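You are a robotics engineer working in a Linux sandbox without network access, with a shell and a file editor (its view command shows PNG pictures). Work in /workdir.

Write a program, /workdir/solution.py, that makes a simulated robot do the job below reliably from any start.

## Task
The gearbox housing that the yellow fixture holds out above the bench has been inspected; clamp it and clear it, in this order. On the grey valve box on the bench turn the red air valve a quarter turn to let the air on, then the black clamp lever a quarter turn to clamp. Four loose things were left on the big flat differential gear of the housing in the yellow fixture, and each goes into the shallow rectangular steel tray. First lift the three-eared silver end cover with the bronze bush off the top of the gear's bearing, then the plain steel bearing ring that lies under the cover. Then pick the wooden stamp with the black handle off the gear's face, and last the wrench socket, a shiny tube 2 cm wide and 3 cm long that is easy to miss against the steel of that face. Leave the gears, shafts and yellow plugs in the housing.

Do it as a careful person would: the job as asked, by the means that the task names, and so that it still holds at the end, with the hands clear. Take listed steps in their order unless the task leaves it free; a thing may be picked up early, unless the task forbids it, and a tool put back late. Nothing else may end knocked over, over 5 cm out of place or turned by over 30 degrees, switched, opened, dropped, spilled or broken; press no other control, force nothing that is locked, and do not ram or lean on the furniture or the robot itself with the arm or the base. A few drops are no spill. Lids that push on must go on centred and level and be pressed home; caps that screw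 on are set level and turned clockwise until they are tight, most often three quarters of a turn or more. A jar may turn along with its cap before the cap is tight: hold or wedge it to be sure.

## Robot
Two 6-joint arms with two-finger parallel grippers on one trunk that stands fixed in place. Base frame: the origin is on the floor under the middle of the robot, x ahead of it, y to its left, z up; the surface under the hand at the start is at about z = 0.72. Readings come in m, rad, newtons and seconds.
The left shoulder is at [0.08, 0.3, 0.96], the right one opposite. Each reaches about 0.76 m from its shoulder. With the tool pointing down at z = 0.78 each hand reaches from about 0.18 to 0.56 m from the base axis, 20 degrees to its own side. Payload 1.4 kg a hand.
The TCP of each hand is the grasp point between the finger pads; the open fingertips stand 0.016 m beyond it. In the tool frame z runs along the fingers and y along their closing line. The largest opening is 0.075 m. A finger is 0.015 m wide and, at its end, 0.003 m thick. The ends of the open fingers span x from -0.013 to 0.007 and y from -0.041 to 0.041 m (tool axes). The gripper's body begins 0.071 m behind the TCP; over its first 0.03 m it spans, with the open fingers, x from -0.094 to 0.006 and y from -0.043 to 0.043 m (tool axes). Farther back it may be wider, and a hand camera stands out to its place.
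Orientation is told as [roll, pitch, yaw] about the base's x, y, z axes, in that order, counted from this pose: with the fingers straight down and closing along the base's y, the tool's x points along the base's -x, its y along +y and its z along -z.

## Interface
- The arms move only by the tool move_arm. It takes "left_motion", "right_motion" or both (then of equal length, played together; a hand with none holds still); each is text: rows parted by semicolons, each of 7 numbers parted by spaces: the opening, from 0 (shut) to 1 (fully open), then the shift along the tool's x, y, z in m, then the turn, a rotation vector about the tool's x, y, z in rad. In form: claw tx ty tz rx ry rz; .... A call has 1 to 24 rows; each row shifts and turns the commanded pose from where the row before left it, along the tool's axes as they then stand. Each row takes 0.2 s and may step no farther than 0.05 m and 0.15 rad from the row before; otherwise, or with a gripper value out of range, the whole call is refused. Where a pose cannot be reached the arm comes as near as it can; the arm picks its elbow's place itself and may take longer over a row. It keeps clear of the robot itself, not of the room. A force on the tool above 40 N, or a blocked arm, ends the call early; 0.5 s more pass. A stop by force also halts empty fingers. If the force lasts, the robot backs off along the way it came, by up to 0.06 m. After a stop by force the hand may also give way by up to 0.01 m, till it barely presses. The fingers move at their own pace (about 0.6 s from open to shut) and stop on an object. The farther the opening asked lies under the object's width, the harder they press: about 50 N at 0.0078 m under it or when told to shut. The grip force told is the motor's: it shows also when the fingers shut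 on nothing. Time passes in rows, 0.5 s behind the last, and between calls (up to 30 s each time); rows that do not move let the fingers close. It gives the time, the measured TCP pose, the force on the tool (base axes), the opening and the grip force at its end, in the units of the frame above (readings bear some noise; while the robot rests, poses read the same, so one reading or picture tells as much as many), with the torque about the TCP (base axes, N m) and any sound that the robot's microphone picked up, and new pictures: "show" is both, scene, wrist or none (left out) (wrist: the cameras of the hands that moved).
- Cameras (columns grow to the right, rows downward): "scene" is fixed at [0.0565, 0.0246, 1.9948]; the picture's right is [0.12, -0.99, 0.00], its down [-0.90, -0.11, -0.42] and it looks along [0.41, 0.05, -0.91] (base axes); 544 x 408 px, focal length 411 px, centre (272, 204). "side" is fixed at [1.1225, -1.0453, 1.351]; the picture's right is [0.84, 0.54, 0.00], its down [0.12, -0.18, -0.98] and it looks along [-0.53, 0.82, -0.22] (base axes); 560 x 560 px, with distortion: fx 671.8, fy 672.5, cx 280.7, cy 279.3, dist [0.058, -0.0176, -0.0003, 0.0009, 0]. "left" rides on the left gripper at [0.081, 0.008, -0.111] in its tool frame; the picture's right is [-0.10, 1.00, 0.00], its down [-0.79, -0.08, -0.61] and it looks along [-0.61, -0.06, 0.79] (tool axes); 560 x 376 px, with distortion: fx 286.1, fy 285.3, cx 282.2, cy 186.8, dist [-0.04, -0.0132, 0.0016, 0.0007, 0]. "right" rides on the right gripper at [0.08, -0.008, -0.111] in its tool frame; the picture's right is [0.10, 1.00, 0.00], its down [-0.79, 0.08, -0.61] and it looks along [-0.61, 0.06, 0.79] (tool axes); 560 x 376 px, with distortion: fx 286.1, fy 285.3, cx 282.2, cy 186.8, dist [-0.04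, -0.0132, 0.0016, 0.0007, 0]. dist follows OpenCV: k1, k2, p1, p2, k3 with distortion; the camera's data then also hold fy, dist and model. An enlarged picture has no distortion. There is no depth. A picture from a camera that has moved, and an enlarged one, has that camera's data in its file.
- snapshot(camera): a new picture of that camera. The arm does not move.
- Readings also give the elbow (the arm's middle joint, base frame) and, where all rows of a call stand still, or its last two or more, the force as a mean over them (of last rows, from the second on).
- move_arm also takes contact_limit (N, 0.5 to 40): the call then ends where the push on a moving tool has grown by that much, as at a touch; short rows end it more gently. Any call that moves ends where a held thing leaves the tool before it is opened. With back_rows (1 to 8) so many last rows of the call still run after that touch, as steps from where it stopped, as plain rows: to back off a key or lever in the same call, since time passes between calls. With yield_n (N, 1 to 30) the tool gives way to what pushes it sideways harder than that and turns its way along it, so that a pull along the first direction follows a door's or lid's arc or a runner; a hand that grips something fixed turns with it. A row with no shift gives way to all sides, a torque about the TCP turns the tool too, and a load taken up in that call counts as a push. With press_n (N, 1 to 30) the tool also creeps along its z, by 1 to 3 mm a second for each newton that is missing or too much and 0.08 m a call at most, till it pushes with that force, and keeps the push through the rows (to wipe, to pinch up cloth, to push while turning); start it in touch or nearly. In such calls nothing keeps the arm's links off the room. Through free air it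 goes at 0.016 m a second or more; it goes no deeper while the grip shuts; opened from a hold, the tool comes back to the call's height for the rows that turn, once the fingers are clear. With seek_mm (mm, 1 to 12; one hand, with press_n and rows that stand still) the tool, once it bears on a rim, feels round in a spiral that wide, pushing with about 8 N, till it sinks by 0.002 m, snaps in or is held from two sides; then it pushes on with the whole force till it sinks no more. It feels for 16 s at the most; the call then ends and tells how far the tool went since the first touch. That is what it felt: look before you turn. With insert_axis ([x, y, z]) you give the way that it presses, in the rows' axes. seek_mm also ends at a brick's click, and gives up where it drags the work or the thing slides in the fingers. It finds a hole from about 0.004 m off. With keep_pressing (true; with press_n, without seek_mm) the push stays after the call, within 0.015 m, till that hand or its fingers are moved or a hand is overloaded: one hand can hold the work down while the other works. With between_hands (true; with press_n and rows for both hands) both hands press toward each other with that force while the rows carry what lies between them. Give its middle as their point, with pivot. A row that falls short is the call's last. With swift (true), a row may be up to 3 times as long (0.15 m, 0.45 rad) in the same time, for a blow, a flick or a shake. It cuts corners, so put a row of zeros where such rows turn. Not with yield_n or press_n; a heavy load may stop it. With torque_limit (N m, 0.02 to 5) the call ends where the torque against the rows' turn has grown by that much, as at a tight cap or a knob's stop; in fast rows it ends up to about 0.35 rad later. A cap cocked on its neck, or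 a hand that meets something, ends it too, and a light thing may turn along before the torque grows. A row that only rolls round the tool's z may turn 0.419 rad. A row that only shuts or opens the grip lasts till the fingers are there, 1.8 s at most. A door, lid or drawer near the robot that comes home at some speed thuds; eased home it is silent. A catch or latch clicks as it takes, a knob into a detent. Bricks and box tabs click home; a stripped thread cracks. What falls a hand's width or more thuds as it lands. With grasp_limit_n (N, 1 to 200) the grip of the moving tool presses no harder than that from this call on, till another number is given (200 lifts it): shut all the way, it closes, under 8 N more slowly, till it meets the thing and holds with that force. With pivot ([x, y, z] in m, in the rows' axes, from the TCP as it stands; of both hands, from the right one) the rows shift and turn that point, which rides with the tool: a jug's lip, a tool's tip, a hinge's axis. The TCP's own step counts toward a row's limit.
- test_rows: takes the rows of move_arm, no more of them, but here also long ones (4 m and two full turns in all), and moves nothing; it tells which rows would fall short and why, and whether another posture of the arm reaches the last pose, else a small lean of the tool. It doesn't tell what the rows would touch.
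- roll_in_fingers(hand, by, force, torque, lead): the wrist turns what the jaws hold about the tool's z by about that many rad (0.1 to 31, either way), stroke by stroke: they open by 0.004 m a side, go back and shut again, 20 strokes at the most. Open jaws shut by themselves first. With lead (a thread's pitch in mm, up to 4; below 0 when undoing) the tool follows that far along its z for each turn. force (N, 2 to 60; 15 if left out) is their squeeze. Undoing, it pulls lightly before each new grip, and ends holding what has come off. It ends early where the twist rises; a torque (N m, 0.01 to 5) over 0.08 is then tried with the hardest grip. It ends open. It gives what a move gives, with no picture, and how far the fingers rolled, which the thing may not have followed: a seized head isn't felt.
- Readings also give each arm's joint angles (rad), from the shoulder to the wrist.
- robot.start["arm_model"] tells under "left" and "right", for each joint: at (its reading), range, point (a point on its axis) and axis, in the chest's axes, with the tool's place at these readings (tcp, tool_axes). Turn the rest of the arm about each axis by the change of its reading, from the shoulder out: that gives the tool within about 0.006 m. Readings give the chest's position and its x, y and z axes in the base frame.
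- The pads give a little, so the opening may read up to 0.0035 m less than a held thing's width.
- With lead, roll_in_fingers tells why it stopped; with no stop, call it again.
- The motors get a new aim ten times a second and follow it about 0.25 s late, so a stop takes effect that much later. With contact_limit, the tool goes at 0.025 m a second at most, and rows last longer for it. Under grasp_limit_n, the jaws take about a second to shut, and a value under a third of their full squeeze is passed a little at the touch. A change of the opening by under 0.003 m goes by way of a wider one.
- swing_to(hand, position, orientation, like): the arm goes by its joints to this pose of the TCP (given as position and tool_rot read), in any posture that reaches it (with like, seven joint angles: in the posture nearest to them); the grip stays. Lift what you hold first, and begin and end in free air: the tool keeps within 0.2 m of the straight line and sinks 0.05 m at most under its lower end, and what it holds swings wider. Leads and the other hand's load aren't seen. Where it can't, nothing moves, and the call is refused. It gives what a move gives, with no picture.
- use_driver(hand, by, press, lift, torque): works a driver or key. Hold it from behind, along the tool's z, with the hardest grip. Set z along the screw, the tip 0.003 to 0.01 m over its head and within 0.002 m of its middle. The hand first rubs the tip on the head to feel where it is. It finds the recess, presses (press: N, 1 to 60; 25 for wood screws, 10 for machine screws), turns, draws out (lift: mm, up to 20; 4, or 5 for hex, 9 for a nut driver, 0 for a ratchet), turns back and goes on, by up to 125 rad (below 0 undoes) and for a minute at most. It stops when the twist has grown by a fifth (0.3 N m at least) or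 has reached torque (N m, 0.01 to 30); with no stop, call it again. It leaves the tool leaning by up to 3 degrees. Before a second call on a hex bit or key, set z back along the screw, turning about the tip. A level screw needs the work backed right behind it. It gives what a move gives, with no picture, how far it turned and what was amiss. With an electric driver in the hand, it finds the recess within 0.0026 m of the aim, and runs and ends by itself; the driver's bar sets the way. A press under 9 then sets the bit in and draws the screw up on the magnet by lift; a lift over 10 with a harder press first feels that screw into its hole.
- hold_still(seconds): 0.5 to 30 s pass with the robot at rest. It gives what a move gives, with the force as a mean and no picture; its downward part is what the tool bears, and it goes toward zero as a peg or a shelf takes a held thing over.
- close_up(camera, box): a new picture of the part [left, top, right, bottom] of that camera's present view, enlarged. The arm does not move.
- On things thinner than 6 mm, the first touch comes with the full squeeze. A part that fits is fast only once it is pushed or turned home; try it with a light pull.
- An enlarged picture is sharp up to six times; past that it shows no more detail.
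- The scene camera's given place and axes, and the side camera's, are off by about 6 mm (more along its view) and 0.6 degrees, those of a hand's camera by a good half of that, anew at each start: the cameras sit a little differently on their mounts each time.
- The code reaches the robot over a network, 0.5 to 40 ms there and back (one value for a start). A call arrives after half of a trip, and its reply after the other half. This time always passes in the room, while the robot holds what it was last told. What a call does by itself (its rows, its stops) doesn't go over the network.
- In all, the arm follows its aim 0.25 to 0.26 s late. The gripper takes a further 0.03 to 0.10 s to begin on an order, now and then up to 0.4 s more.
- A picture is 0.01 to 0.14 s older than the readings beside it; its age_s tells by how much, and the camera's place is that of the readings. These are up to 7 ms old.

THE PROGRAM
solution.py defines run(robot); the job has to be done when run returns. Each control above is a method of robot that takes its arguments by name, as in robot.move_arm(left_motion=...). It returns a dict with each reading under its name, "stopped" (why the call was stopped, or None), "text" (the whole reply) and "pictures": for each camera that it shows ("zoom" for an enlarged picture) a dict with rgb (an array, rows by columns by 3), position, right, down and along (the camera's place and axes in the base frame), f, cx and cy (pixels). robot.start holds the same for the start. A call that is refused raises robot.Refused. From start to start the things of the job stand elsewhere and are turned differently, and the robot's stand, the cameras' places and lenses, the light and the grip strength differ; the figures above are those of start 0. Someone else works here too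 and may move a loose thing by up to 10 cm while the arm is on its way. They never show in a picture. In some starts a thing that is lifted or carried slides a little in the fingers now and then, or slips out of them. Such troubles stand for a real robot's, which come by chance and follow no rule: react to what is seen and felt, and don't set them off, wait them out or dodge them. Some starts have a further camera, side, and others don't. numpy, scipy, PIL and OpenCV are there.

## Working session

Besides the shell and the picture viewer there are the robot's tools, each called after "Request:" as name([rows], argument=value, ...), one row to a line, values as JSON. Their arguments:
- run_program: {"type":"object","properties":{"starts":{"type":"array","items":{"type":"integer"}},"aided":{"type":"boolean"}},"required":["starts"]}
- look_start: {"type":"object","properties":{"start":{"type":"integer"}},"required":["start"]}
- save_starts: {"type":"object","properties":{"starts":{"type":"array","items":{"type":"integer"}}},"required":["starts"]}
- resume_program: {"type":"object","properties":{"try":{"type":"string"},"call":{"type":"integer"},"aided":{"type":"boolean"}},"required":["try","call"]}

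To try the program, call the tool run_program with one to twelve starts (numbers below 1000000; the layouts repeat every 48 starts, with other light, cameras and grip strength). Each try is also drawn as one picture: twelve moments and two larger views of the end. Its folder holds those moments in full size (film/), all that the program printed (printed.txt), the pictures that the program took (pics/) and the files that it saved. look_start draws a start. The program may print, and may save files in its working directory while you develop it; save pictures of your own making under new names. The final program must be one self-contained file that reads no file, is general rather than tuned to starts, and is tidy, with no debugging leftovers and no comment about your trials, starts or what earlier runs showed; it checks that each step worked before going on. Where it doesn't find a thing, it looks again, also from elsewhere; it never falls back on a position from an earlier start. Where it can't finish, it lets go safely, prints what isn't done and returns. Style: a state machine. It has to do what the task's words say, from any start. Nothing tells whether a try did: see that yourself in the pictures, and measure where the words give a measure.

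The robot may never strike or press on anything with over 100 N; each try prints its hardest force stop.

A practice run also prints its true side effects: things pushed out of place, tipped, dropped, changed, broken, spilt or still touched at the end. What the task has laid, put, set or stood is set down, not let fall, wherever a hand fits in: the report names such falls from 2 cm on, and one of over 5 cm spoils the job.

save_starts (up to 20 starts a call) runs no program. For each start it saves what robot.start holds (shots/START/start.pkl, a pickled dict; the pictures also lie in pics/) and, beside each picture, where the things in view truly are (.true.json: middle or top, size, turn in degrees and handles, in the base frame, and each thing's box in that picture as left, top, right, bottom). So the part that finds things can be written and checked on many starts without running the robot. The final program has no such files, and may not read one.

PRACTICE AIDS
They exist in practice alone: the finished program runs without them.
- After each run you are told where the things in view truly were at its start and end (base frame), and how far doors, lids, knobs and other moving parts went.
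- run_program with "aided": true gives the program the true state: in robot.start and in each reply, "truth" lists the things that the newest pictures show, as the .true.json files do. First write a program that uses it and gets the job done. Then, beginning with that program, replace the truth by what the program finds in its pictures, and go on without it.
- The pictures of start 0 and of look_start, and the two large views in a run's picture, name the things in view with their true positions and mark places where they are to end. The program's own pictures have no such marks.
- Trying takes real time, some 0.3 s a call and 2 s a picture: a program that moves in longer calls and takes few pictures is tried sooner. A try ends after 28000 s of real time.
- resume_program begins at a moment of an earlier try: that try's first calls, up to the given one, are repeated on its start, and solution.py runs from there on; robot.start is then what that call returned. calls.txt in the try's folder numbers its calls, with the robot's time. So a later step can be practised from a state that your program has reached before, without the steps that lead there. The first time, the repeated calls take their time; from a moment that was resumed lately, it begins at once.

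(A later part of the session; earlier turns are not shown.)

Request:
run_program(starts=[38,39,41,42,43,44,46,47], aided=true)

```text
start 38: the program ran to its end; ended at 433 s after 233 calls; force stops 0; side effects: none; picture: runs/048_start38/film.png
truly, at the start (base frame, m): red air valve middle [0.58, -0.146, 0.794], turned to 0.0 degrees (shut 0.0, open 90.0); black clamp lever middle [0.596, -0.255, 0.794], turned to 90.0 degrees (shut 0.0, open 90.0); bearing end cover middle [0.63, 0.246, 1.227], turned -90.0 degrees; steel drip tray middle [0.363, -0.103, 0.732], turned 25.0 degrees; bearing outer ring middle [0.627, 0.249, 1.209], turned -90.0 degrees; inspection stamp middle [0.558, 0.208, 1.195], turned -59.0 degrees; socket middle [0.565, 0.29, 1.175], turned -90.0 degrees; taper roller bearing middle [0.56, 0.31, 0.735], turned -90.0 degrees; taper roller bearing middle [0.56, 0.23, 0.735], turned -60.0 degrees; taper roller bearing middle [0.56, 0.15, 0.735], turned -30.0 degrees; blue parts tray middle [0.61, 0.19, 0.729], turned -90.0 degrees; plugs drawer middle [0.386, -0.07, 0.597], slid to 0.0 (shut 0.0, open 0.36); taper roller bearing middle [0.56, 0.07, 0.735], turned 0.0 degrees; bolts drawer middle [0.386, -0.57, 0.597], slid to 0.0 (shut 0.0, open 0.36); differential gear middle [0.627, 0.249, 1.111], turned -39.0 degrees; gauge plunger middle [0.64, -0.63, 0.801], slid to -0.0 (shut 0.0, open 0.037)
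truly, at the end (base frame, m): red air valve middle [0.596, -0.13, 0.794], turned to 90.0 degrees (shut 0.0, open 90.0); black clamp lever middle [0.58, -0.271, 0.794], turned to -0.0 degrees (shut 0.0, open 90.0); bearing end cover middle [0.396, -0.145, 0.734], turned -139.0 degrees; steel drip tray middle [0.363, -0.103, 0.732], turned 25.0 degrees; bearing outer ring middle [0.322, -0.075, 0.732], turned -113.0 degrees; inspection stamp middle [0.374, -0.034, 0.758], turned -103.0 degrees; socket middle [0.335, -0.157, 0.734], turned -148.0 degrees; differential gear middle [0.627, 0.249, 1.111], turned -39.0 degrees; taper roller bearing middle [0.56, 0.31, 0.735], turned -90.0 degrees; taper roller bearing middle [0.56, 0.23, 0.735], turned -60.0 degrees; taper roller bearing middle [0.56, 0.15, 0.735], turned -30.0 degrees; short-pinion output shaft middle [0.682, 0.135, 1.082], turned -22.0 degrees; blue parts tray middle [0.61, 0.19, 0.729], turned -90.0 degrees; taper roller bearing middle [0.56, 0.07, 0.735], turned 0.0 degrees; gearbox housing middle [0.706, 0.218, 1.061], turned -39.0 degrees; wide-gear output shaft middle [0.758, 0.261, 1.079], turned -5.0 degrees
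truly, parts that move: red air valve turns from 0 (shut) to 90 (open) degrees: 0 at the start, 0 to 90 on the way, 90 at the end; black clamp lever turns from 0 (shut) to 90 (open) degrees: 90 at the start, -0 to 90 on the way, -0 at the end; plugs drawer slides from 0 (shut) to 360 (open) mm: 0 at the start, 0 to 0 on the way, 0 at the end; bolts drawer slides from 0 (shut) to 360 (open) mm: 0 at the start, 0 to 0 on the way, 0 at the end; gauge plunger slides from 0 (shut) to 37 (open) mm: -0 at the start, -0 to -0 on the way, -0 at the end; bronze bush slides from 0 (shut) to 11 (open) mm: 0 at the start, 0 to 0 on the way, 0 at the end; yellow clamp jaw slides from -3 (shut) to 40 (open) mm: 0.7 at the start, 0.7 to 0.7 on the way, 0.7 at the end
All done.
[432.6] END real 674

start 39: the program ran to its end; ended at 480 s after 259 calls; force stops 0; side effects: none; picture: runs/048_start39/film.png
truly, at the start (base frame, m): red air valve middle [0.53, -0.146, 0.794], turned to 0.0 degrees (shut 0.0, open 90.0); black clamp lever middle [0.546, -0.255, 0.794], turned to 90.0 degrees (shut 0.0, open 90.0); bearing end cover middle [0.58, 0.246, 1.227], turned -90.0 degrees; steel drip tray middle [0.364, -0.158, 0.732], turned -87.0 degrees; bearing outer ring middle [0.577, 0.249, 1.209], turned -90.0 degrees; inspection stamp middle [0.508, 0.208, 1.195], turned -59.0 degrees; socket middle [0.515, 0.29, 1.175], turned -90.0 degrees; taper roller bearing middle [0.51, 0.31, 0.735], turned -90.0 degrees; taper roller bearing middle [0.51, 0.23, 0.735], turned -60.0 degrees; taper roller bearing middle [0.51, 0.15, 0.735], turned -30.0 degrees; blue parts tray middle [0.56, 0.19, 0.729], turned -90.0 degrees; taper roller bearing middle [0.51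, 0.07, 0.735], turned 0.0 degrees; differential gear middle [0.577, 0.249, 1.111], turned -39.0 degrees; plugs drawer middle [0.336, -0.07, 0.597], slid to 0.0 (shut 0.0, open 0.36); gauge plunger middle [0.59, -0.63, 0.801], slid to -0.0 (shut 0.0, open 0.037); bolts drawer middle [0.336, -0.57, 0.597], slid to 0.0 (shut 0.0, open 0.36)
truly, at the end (base frame, m): red air valve middle [0.546, -0.13, 0.794], turned to 90.0 degrees (shut 0.0, open 90.0); black clamp lever middle [0.53, -0.271, 0.794], turned to -0.0 degrees (shut 0.0, open 90.0); bearing end cover middle [0.352, -0.12, 0.734], turned -145.0 degrees; steel drip tray middle [0.306, -0.107, 0.732], turned -87.0 degrees; bearing outer ring middle [0.255, -0.086, 0.732], turned 153.0 degrees; inspection stamp middle [0.249, -0.144, 0.758], turned -155.0 degrees; socket middle [0.362, -0.04, 0.738], turned -148.0 degrees; differential gear middle [0.577, 0.249, 1.111], turned -39.0 degrees; taper roller bearing middle [0.51, 0.31, 0.735], turned -90.0 degrees; taper roller bearing middle [0.51, 0.23, 0.735], turned -60.0 degrees; taper roller bearing middle [0.51, 0.15, 0.735], turned -30.0 degrees; short-pinion output shaft middle [0.632, 0.135, 1.082], turned -22.0 degrees; blue parts tray middle [0.56, 0.19, 0.729], turned -90.0 degrees; taper roller bearing middle [0.51, 0.07, 0.735], turned 0.0 degrees; gauge lifting lever middle [0.595, -0.674, 0.858], turned to -0.0 degrees (shut 0.0, open 60.0); gauge plunger middle [0.59, -0.63, 0.801], slid to -0.0 (shut 0.0, open 0.037)
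truly, parts that move: red air valve turns from 0 (shut) to 90 (open) degrees: 0 at the start, 0 to 90 on the way, 90 at the end; black clamp lever turns from 0 (shut) to 90 (open) degrees: 90 at the start, -0 to 90 on the way, -0 at the end; plugs drawer slides from 0 (shut) to 360 (open) mm: 0 at the start, 0 to 0 on the way, 0 at the end; gauge plunger slides from 0 (shut) to 37 (open) mm: -0 at the start, -0 to -0 on the way, -0 at the end; bolts drawer slides from 0 (shut) to 360 (open) mm: 0 at the start, 0 to 0 on the way, 0 at the end; bronze bush slides from 0 (shut) to 11 (open) mm: 0 at the start, 0 to 0 on the way, 0 at the end; yellow clamp jaw slides from -3 (shut) to 40 (open) mm: 0.7 at the start, 0.7 to 0.7 on the way, 0.7 at the end; gauge power key slides from 0 (shut) to 2 (open) mm: -0 at the start, -0 to -0 on the way, -0 at the end
Setback: the tray is not where it was.
All done.
[480.2] END real 709

start 41: the program ran to its end; ended at 430 s after 230 calls; force stops 0; side effects: none; picture: runs/048_start41/film.png
truly, at the start (base frame, m): red air valve middle [0.58, -0.146, 0.794], turned to 0.0 degrees (shut 0.0, open 90.0); black clamp lever middle [0.596, -0.255, 0.794], turned to 90.0 degrees (shut 0.0, open 90.0); bearing end cover middle [0.63, 0.246, 1.227], turned -90.0 degrees; steel drip tray middle [0.336, -0.081, 0.732], turned -157.0 degrees; bearing outer ring middle [0.627, 0.249, 1.209], turned -90.0 degrees; inspection stamp middle [0.558, 0.208, 1.195], turned -59.0 degrees; socket middle [0.565, 0.29, 1.175], turned -90.0 degrees; taper roller bearing middle [0.56, 0.31, 0.735], turned -90.0 degrees; taper roller bearing middle [0.56, 0.23, 0.735], turned -60.0 degrees; taper roller bearing middle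 [0.56, 0.15, 0.735], turned -30.0 degrees; blue parts tray middle [0.61, 0.19, 0.729], turned -90.0 degrees; plugs drawer middle [0.386, -0.07, 0.597], slid to 0.0 (shut 0.0, open 0.36); taper roller bearing middle [0.56, 0.07, 0.735], turned 0.0 degrees; bolts drawer middle [0.386, -0.57, 0.597], slid to 0.0 (shut 0.0, open 0.36); differential gear middle [0.627, 0.249, 1.111], turned -39.0 degrees; gauge plunger middle [0.64, -0.63, 0.801], slid to -0.0 (shut 0.0, open 0.037)
truly, at the end (base frame, m): red air valve middle [0.596, -0.13, 0.794], turned to 90.0 degrees (shut 0.0, open 90.0); black clamp lever middle [0.58, -0.271, 0.794], turned to -0.0 degrees (shut 0.0, open 90.0); bearing end cover middle [0.373, -0.117, 0.734], turned -142.0 degrees; steel drip tray middle [0.336, -0.081, 0.732], turned -157.0 degrees; bearing outer ring middle [0.292, -0.043, 0.732], turned -116.0 degrees; inspection stamp middle [0.356, -0.03, 0.758], turned -104.0 degrees; socket middle [0.32, -0.161, 0.738], turned -129.0 degrees; differential gear middle [0.627, 0.249, 1.111], turned -39.0 degrees; taper roller bearing middle [0.56, 0.31, 0.735], turned -90.0 degrees; taper roller bearing middle [0.56, 0.23, 0.735], turned -60.0 degrees; taper roller bearing middle [0.56, 0.15, 0.735], turned -30.0 degrees; short-pinion output shaft middle [0.682, 0.135, 1.082], turned -22.0 degrees; blue parts tray middle [0.61, 0.19, 0.729], turned -90.0 degrees; taper roller bearing middle [0.56, 0.07, 0.735], turned 0.0 degrees; gearbox housing middle [0.706, 0.218, 1.061], turned -39.0 degrees; bolts drawer middle [0.386, -0.57, 0.597], slid to 0.0 (shut 0.0, open 0.36)
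truly, parts that move: red air valve turns from 0 (shut) to 90 (open) degrees: 0 at the start, 0 to 90 on the way, 90 at the end; black clamp lever turns from 0 (shut) to 90 (open) degrees: 90 at the start, -0 to 90 on the way, -0 at the end; plugs drawer slides from 0 (shut) to 360 (open) mm: 0 at the start, 0 to 0 on the way, 0 at the end; bolts drawer slides from 0 (shut) to 360 (open) mm: 0 at the start, 0 to 0 on the way, 0 at the end; gauge plunger slides from 0 (shut) to 37 (open) mm: -0 at the start, -0 to -0 on the way, -0 at the end; gauge lifting lever turns from 0 (shut) to 60 (open) degrees: -0 at the start, -0 to -0 on the way, -0 at the end; bronze bush slides from 0 (shut) to 11 (open) mm: 0 at the start, 0 to 0 on the way, 0 at the end; yellow clamp jaw slides from -3 (shut) to 40 (open) mm: 0.7 at the start, 0.7 to 0.7 on the way, 0.7 at the end
All done.
[429.8] END real 690

start 42: the program ran to its end; ended at 482 s after 264 calls; force stops 0; side effects: none; picture: runs/048_start42/film.png
truly, at the start (base frame, m): red air valve middle [0.63, -0.146, 0.794], turned to 0.0 degrees (shut 0.0, open 90.0); black clamp lever middle [0.646, -0.255, 0.794], turned to 90.0 degrees (shut 0.0, open 90.0); bearing end cover middle [0.68, 0.246, 1.227], turned -90.0 degrees; steel drip tray middle [0.408, -0.075, 0.732], turned 56.0 degrees; bearing outer ring middle [0.677, 0.249, 1.209], turned -90.0 degrees; inspection stamp middle [0.608, 0.208, 1.195], turned -59.0 degrees; socket middle [0.615, 0.29, 1.175], turned -90.0 degrees; taper roller bearing middle [0.61, 0.31, 0.735], turned -90.0 degrees; taper roller bearing middle [0.61, 0.23, 0.735], turned -60.0 degrees; taper roller bearing middle [0.61, 0.15, 0.735], turned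 -30.0 degrees; blue parts tray middle [0.66, 0.19, 0.729], turned -90.0 degrees; taper roller bearing middle [0.61, 0.07, 0.735], turned 0.0 degrees; differential gear middle [0.677, 0.249, 1.111], turned -39.0 degrees; plugs drawer middle [0.436, -0.07, 0.597], slid to 0.0 (shut 0.0, open 0.36); bolts drawer middle [0.436, -0.57, 0.597], slid to 0.0 (shut 0.0, open 0.36); short-pinion output shaft middle [0.732, 0.135, 1.082], turned -22.0 degrees
truly, at the end (base frame, m): red air valve middle [0.646, -0.13, 0.794], turned to 90.0 degrees (shut 0.0, open 90.0); black clamp lever middle [0.63, -0.271, 0.794], turned to -0.0 degrees (shut 0.0, open 90.0); bearing end cover middle [0.437, -0.116, 0.734], turned -148.0 degrees; steel drip tray middle [0.405, -0.071, 0.732], turned 57.0 degrees; bearing outer ring middle [0.379, -0.025, 0.732], turned -107.0 degrees; inspection stamp middle [0.323, -0.063, 0.758], turned -89.0 degrees; socket middle [0.448, -0.04, 0.738], turned -145.0 degrees; differential gear middle [0.677, 0.249, 1.111], turned -39.0 degrees; taper roller bearing middle [0.61, 0.31, 0.735], turned -90.0 degrees; taper roller bearing middle [0.61, 0.23, 0.735], turned -60.0 degrees; taper roller bearing middle [0.61, 0.15, 0.735], turned -30.0 degrees; blue parts tray middle [0.66, 0.19, 0.729], turned -90.0 degrees; short-pinion output shaft middle [0.732, 0.135, 1.082], turned -22.0 degrees; taper roller bearing middle [0.61, 0.07, 0.735], turned 0.0 degrees; gearbox housing middle [0.756, 0.218, 1.061], turned -39.0 degrees; wide-gear output shaft middle [0.808, 0.261, 1.079], turned -5.0 degrees
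truly, parts that move: red air valve turns from 0 (shut) to 90 (open) degrees: 0 at the start, 0 to 90 on the way, 90 at the end; black clamp lever turns from 0 (shut) to 90 (open) degrees: 90 at the start, -0 to 90 on the way, -0 at the end; plugs drawer slides from 0 (shut) to 360 (open) mm: 0 at the start, 0 to 0 on the way, 0 at the end; bolts drawer slides from 0 (shut) to 360 (open) mm: 0 at the start, 0 to 0 on the way, 0 at the end; gauge plunger slides from 0 (shut) to 37 (open) mm: -0 at the start, -0 to -0 on the way, -0 at the end; bronze bush slides from 0 (shut) to 11 (open) mm: 0 at the start, 0 to 0 on the way, 0 at the end; yellow clamp jaw slides from -3 (shut) to 40 (open) mm: 0.7 at the start, 0.7 to 0.7 on the way, 0.7 at the end
All done.
[481.9] END real 764

start 43: the program ran to its end; ended at 425 s after 234 calls; force stops 0; side effects: none; picture: runs/048_start43/film.png
truly, at the start (base frame, m): red air valve middle [0.58, -0.146, 0.794], turned to 0.0 degrees (shut 0.0, open 90.0); black clamp lever middle [0.596, -0.255, 0.794], turned to 90.0 degrees (shut 0.0, open 90.0); bearing end cover middle [0.63, 0.246, 1.227], turned -90.0 degrees; steel drip tray middle [0.337, 0.033, 0.732], turned -156.0 degrees; bearing outer ring middle [0.627, 0.249, 1.209], turned -90.0 degrees; inspection stamp middle [0.558, 0.208, 1.195], turned -59.0 degrees; socket middle [0.565, 0.29, 1.175], turned -90.0 degrees; taper roller bearing middle [0.56, 0.31, 0.735], turned -90.0 degrees; taper roller bearing middle [0.56, 0.23, 0.735], turned -60.0 degrees; taper roller bearing middle [0.56, 0.15, 0.735], turned -30.0 degrees; blue parts tray middle [0.61, 0.19, 0.729], turned -90.0 degrees; plugs drawer middle [0.386, -0.07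, 0.597], slid to 0.0 (shut 0.0, open 0.36); taper roller bearing middle [0.56, 0.07, 0.735], turned 0.0 degrees; bolts drawer middle [0.386, -0.57, 0.597], slid to 0.0 (shut 0.0, open 0.36); differential gear middle [0.627, 0.249, 1.111], turned -39.0 degrees; gauge plunger middle [0.64, -0.63, 0.801], slid to -0.0 (shut 0.0, open 0.037)
truly, at the end (base frame, m): red air valve middle [0.596, -0.13, 0.794], turned to 90.0 degrees (shut 0.0, open 90.0); black clamp lever middle [0.58, -0.271, 0.794], turned to -0.0 degrees (shut 0.0, open 90.0); bearing end cover middle [0.375, -0.002, 0.734], turned -114.0 degrees; steel drip tray middle [0.337, 0.033, 0.732], turned -156.0 degrees; bearing outer ring middle [0.346, 0.075, 0.732], turned -88.0 degrees; inspection stamp middle [0.281, 0.07, 0.758], turned -141.0 degrees; socket middle [0.306, -0.012, 0.734], turned -148.0 degrees; differential gear middle [0.627, 0.249, 1.111], turned -39.0 degrees; taper roller bearing middle [0.56, 0.31, 0.735], turned -90.0 degrees; taper roller bearing middle [0.56, 0.23, 0.735], turned -60.0 degrees; taper roller bearing middle [0.56, 0.15, 0.735], turned -30.0 degrees; short-pinion output shaft middle [0.682, 0.135, 1.082], turned -22.0 degrees; bronze bush middle [0.375, -0.002, 0.745], slid to 0.0 (shut 0.0, open 0.011); blue parts tray middle [0.61, 0.19, 0.729], turned -90.0 degrees; taper roller bearing middle [0.56, 0.07, 0.735], turned 0.0 degrees; gearbox housing middle [0.706, 0.218, 1.061], turned -39.0 degrees
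truly, parts that move: red air valve turns from 0 (shut) to 90 (open) degrees: 0 at the start, 0 to 90 on the way, 90 at the end; black clamp lever turns from 0 (shut) to 90 (open) degrees: 90 at the start, -0 to 90 on the way, -0 at the end; plugs drawer slides from 0 (shut) to 360 (open) mm: 0 at the start, 0 to 0 on the way, 0 at the end; bolts drawer slides from 0 (shut) to 360 (open) mm: 0 at the start, 0 to 0 on the way, 0 at the end; gauge plunger slides from 0 (shut) to 37 (open) mm: -0 at the start, -0 to -0 on the way, -0 at the end; bronze bush slides from 0 (shut) to 11 (open) mm: 0 at the start, 0 to 0 on the way, 0 at the end; yellow clamp jaw slides from -3 (shut) to 40 (open) mm: 0.7 at the start, 0.7 to 0.7 on the way, 0.7 at the end; gauge lifting lever turns from 0 (shut) to 60 (open) degrees: -0 at the start, -0 to -0 on the way, -0 at the end
All done.
[425.1] END real 692

start 44: the program ran to its end; ended at 440 s after 232 calls; force stops 0; side effects: none; picture: runs/048_start44/film.png
truly, at the start (base frame, m): red air valve middle [0.58, -0.146, 0.794], turned to 0.0 degrees (shut 0.0, open 90.0); black clamp lever middle [0.596, -0.255, 0.794], turned to 90.0 degrees (shut 0.0, open 90.0); bearing end cover middle [0.63, 0.246, 1.227], turned -90.0 degrees; steel drip tray middle [0.332, -0.143, 0.732], turned 175.0 degrees; bearing outer ring middle [0.627, 0.249, 1.209], turned -90.0 degrees; inspection stamp middle [0.558, 0.208, 1.195], turned -59.0 degrees; socket middle [0.565, 0.29, 1.175], turned -90.0 degrees; taper roller bearing middle [0.56, 0.31, 0.735], turned -90.0 degrees; taper roller bearing middle [0.56, 0.23, 0.735], turned -60.0 degrees; taper roller bearing middle [0.56, 0.15, 0.735], turned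 -30.0 degrees; blue parts tray middle [0.61, 0.19, 0.729], turned -90.0 degrees; plugs drawer middle [0.386, -0.07, 0.597], slid to 0.0 (shut 0.0, open 0.36); taper roller bearing middle [0.56, 0.07, 0.735], turned 0.0 degrees; bolts drawer middle [0.386, -0.57, 0.597], slid to 0.0 (shut 0.0, open 0.36); differential gear middle [0.627, 0.249, 1.111], turned -39.0 degrees; gauge plunger middle [0.64, -0.63, 0.801], slid to -0.0 (shut 0.0, open 0.037)
truly, at the end (base frame, m): red air valve middle [0.596, -0.13, 0.794], turned to 90.0 degrees (shut 0.0, open 90.0); black clamp lever middle [0.58, -0.271, 0.794], turned to -0.0 degrees (shut 0.0, open 90.0); bearing end cover middle [0.348, -0.192, 0.734], turned -147.0 degrees; steel drip tray middle [0.332, -0.143, 0.732], turned 175.0 degrees; bearing outer ring middle [0.309, -0.104, 0.732], turned -103.0 degrees; inspection stamp middle [0.377, -0.094, 0.758], turned -107.0 degrees; socket middle [0.277, -0.214, 0.738], turned -148.0 degrees; differential gear middle [0.627, 0.249, 1.111], turned -39.0 degrees; taper roller bearing middle [0.56, 0.31, 0.735], turned -90.0 degrees; taper roller bearing middle [0.56, 0.23, 0.735], turned -60.0 degrees; taper roller bearing middle [0.56, 0.15, 0.735], turned -30.0 degrees; short-pinion output shaft middle [0.682, 0.135, 1.082], turned -22.0 degrees; blue parts tray middle [0.61, 0.19, 0.729], turned -90.0 degrees; taper roller bearing middle [0.56, 0.07, 0.735], turned 0.0 degrees; gearbox housing middle [0.706, 0.218, 1.061], turned -39.0 degrees; wide-gear output shaft middle [0.758, 0.261, 1.079], turned -5.0 degrees
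truly, parts that move: red air valve turns from 0 (shut) to 90 (open) degrees: 0 at the start, 0 to 90 on the way, 90 at the end; black clamp lever turns from 0 (shut) to 90 (open) degrees: 90 at the start, -0 to 90 on the way, -0 at the end; plugs drawer slides from 0 (shut) to 360 (open) mm: 0 at the start, 0 to 0 on the way, 0 at the end; bolts drawer slides from 0 (shut) to 360 (open) mm: 0 at the start, 0 to 0 on the way, 0 at the end; gauge plunger slides from 0 (shut) to 37 (open) mm: -0 at the start, -0 to -0 on the way, -0 at the end; gauge lifting lever turns from 0 (shut) to 60 (open) degrees: -0 at the start, -0 to -0 on the way, -0 at the end; bronze bush slides from 0 (shut) to 11 (open) mm: 0 at the start, 0 to 0 on the way, 0 at the end; yellow clamp jaw slides from -3 (shut) to 40 (open) mm: 0.7 at the start, 0.7 to 0.7 on the way, 0.7 at the end
All done.
[440.0] END real 712

start 46: the program ran to its end; ended at 419 s after 233 calls; force stops 0; side effects: none; picture: runs/048_start46/film.png
truly, at the start (base frame, m): red air valve middle [0.58, -0.096, 0.794], turned to 0.0 degrees (shut 0.0, open 90.0); black clamp lever middle [0.596, -0.205, 0.794], turned to 90.0 degrees (shut 0.0, open 90.0); bearing end cover middle [0.63, 0.296, 1.227], turned -90.0 degrees; steel drip tray middle [0.354, 0.049, 0.732], turned -16.0 degrees; bearing outer ring middle [0.627, 0.299, 1.209], turned -90.0 degrees; inspection stamp middle [0.558, 0.258, 1.195], turned -59.0 degrees; socket middle [0.565, 0.34, 1.175], turned -90.0 degrees; taper roller bearing middle [0.56, 0.28, 0.735], turned -60.0 degrees; taper roller bearing middle [0.56, 0.36, 0.735], turned -90.0 degrees; taper roller bearing middle [0.56, 0.2, 0.735], turned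 -30.0 degrees; taper roller bearing middle [0.56, 0.12, 0.735], turned 0.0 degrees; blue parts tray middle [0.61, 0.24, 0.729], turned -90.0 degrees; bolts drawer middle [0.386, -0.52, 0.597], slid to 0.0 (shut 0.0, open 0.36); gauge power key middle [0.628, -0.58, 0.855], slid to -0.0 (shut 0.0, open 0.002); gauge plunger middle [0.64, -0.58, 0.801], slid to -0.0 (shut 0.0, open 0.037); differential gear middle [0.627, 0.299, 1.111], turned -39.0 degrees
truly, at the end (base frame, m): red air valve middle [0.596, -0.08, 0.794], turned to 90.0 degrees (shut 0.0, open 90.0); black clamp lever middle [0.58, -0.221, 0.794], turned to -0.0 degrees (shut 0.0, open 90.0); bearing end cover middle [0.365, 0.002, 0.734], turned -129.0 degrees; steel drip tray middle [0.354, 0.049, 0.732], turned -17.0 degrees; bearing outer ring middle [0.344, 0.086, 0.732], turned -82.0 degrees; inspection stamp middle [0.41, 0.1, 0.758], turned -96.0 degrees; socket middle [0.305, 0.038, 0.734], turned -83.0 degrees; differential gear middle [0.627, 0.299, 1.111], turned -39.0 degrees; taper roller bearing middle [0.56, 0.28, 0.735], turned -60.0 degrees; taper roller bearing middle [0.56, 0.36, 0.735], turned -90.0 degrees; taper roller bearing middle [0.56, 0.2, 0.735], turned -30.0 degrees; short-pinion output shaft middle [0.682, 0.185, 1.082], turned -22.0 degrees; blue parts tray middle [0.61, 0.24, 0.729], turned -90.0 degrees; taper roller bearing middle [0.56, 0.12, 0.735], turned 0.0 degrees; bronze bush middle [0.365, 0.002, 0.745], slid to 0.0 (shut 0.0, open 0.011); gearbox housing middle [0.706, 0.268, 1.061], turned -39.0 degrees
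truly, parts that move: red air valve turns from 0 (shut) to 90 (open) degrees: 0 at the start, 0 to 90 on the way, 90 at the end; black clamp lever turns from 0 (shut) to 90 (open) degrees: 90 at the start, -0 to 90 on the way, -0 at the end; bolts drawer slides from 0 (shut) to 360 (open) mm: 0 at the start, 0 to 0 on the way, 0 at the end; gauge power key slides from 0 (shut) to 2 (open) mm: -0 at the start, -0 to -0 on the way, -0 at the end; gauge plunger slides from 0 (shut) to 37 (open) mm: -0 at the start, -0 to -0 on the way, -0 at the end; plugs drawer slides from 0 (shut) to 360 (open) mm: 0 at the start, 0 to 0 on the way, 0 at the end; gauge lifting lever turns from 0 (shut) to 60 (open) degrees: -0 at the start, -0 to -0 on the way, -0 at the end; bronze bush slides from 0 (shut) to 11 (open) mm: 0 at the start, 0 to 0 on the way, 0 at the end
All done.
[419.5] END real 632

start 47: the program ran to its end; ended at 444 s after 236 calls; force stops 0; side effects: none; picture: runs/048_start47/film.png
truly, at the start (base frame, m): red air valve middle [0.58, -0.146, 0.794], turned to 0.0 degrees (shut 0.0, open 90.0); black clamp lever middle [0.596, -0.255, 0.794], turned to 90.0 degrees (shut 0.0, open 90.0); bearing end cover middle [0.63, 0.246, 1.227], turned -90.0 degrees; steel drip tray middle [0.329, -0.163, 0.732], turned 4.0 degrees; bearing outer ring middle [0.627, 0.249, 1.209], turned -90.0 degrees; inspection stamp middle [0.558, 0.208, 1.195], turned -59.0 degrees; socket middle [0.565, 0.29, 1.175], turned -90.0 degrees; taper roller bearing middle [0.56, 0.31, 0.735], turned -90.0 degrees; taper roller bearing middle [0.56, 0.23, 0.735], turned -60.0 degrees; taper roller bearing middle [0.56, 0.15, 0.735], turned -30.0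 degrees; blue parts tray middle [0.61, 0.19, 0.729], turned -90.0 degrees; plugs drawer middle [0.386, -0.07, 0.597], slid to 0.0 (shut 0.0, open 0.36); taper roller bearing middle [0.56, 0.07, 0.735], turned 0.0 degrees; bolts drawer middle [0.386, -0.57, 0.597], slid to 0.0 (shut 0.0, open 0.36); differential gear middle [0.627, 0.249, 1.111], turned -39.0 degrees; gauge plunger middle [0.64, -0.63, 0.801], slid to -0.0 (shut 0.0, open 0.037)
truly, at the end (base frame, m): red air valve middle [0.596, -0.13, 0.794], turned to 90.0 degrees (shut 0.0, open 90.0); black clamp lever middle [0.58, -0.271, 0.794], turned to -0.0 degrees (shut 0.0, open 90.0); bearing end cover middle [0.349, -0.211, 0.734], turned -144.0 degrees; steel drip tray middle [0.329, -0.163, 0.732], turned 4.0 degrees; bearing outer ring middle [0.302, -0.116, 0.732], turned -100.0 degrees; inspection stamp middle [0.361, -0.129, 0.758], turned -109.0 degrees; socket middle [0.281, -0.24, 0.738], turned -150.0 degrees; differential gear middle [0.627, 0.249, 1.111], turned -39.0 degrees; taper roller bearing middle [0.56, 0.31, 0.735], turned -90.0 degrees; taper roller bearing middle [0.56, 0.23, 0.735], turned -60.0 degrees; taper roller bearing middle [0.56, 0.15, 0.735], turned -30.0 degrees; short-pinion output shaft middle [0.682, 0.135, 1.082], turned -22.0 degrees; blue parts tray middle [0.61, 0.19, 0.729], turned -90.0 degrees; taper roller bearing middle [0.56, 0.07, 0.735], turned 0.0 degrees; gearbox housing middle [0.706, 0.218, 1.061], turned -39.0 degrees; wide-gear output shaft middle [0.758, 0.261, 1.079], turned -5.0 degrees
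truly, parts that move: red air valve turns from 0 (shut) to 90 (open) degrees: 0 at the start, 0 to 90 on the way, 90 at the end; black clamp lever turns from 0 (shut) to 90 (open) degrees: 90 at the start, -0 to 90 on the way, -0 at the end; plugs drawer slides from 0 (shut) to 360 (open) mm: 0 at the start, 0 to 0 on the way, 0 at the end; bolts drawer slides from 0 (shut) to 360 (open) mm: 0 at the start, 0 to 0 on the way, 0 at the end; gauge plunger slides from 0 (shut) to 37 (open) mm: -0 at the start, -0 to -0 on the way, -0 at the end; gauge lifting lever turns from 0 (shut) to 60 (open) degrees: -0 at the start, -0 to -0 on the way, -0 at the end; bronze bush slides from 0 (shut) to 11 (open) mm: 0 at the start, 0 to 0 on the way, 0 at the end; yellow clamp jaw slides from -3 (shut) to 40 (open) mm: 0.7 at the start, 0.7 to 0.7 on the way, 0.7 at the end
All done.
[444.0] END real 719
```

```bash
cd /workdir; ls; cat mk.sh; wc -l src/*; ls runs | tail -20
```

```text
__pycache__
dev
exp
mk.sh
pics
runs
shots
solution.py
src
start0
#!/bin/sh
cd /workdir
if [ "$1" = final ]; then cat src/*.py > solution.py; else cat src/*.py dev/debug.py > solution.py; fi
python -m py_compile solution.py && wc -l solution.py
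  209 src/10_geometry.py
   66 src/20_shapes.py
  232 src/30_vision.py
  268 src/40_arm.py
  200 src/50_cell.py
  232 src/60_ways.py
  401 src/70_job.py
 1608 total
046_start24
046_start25
046_start26
046_start27
046_start29
046_start31
047_start10
047_start259
047_start26
047_start32
047_start37
047_start52
048_start38
048_start39
048_start41
048_start42
048_start43
048_start44
048_start46
048_start47
```

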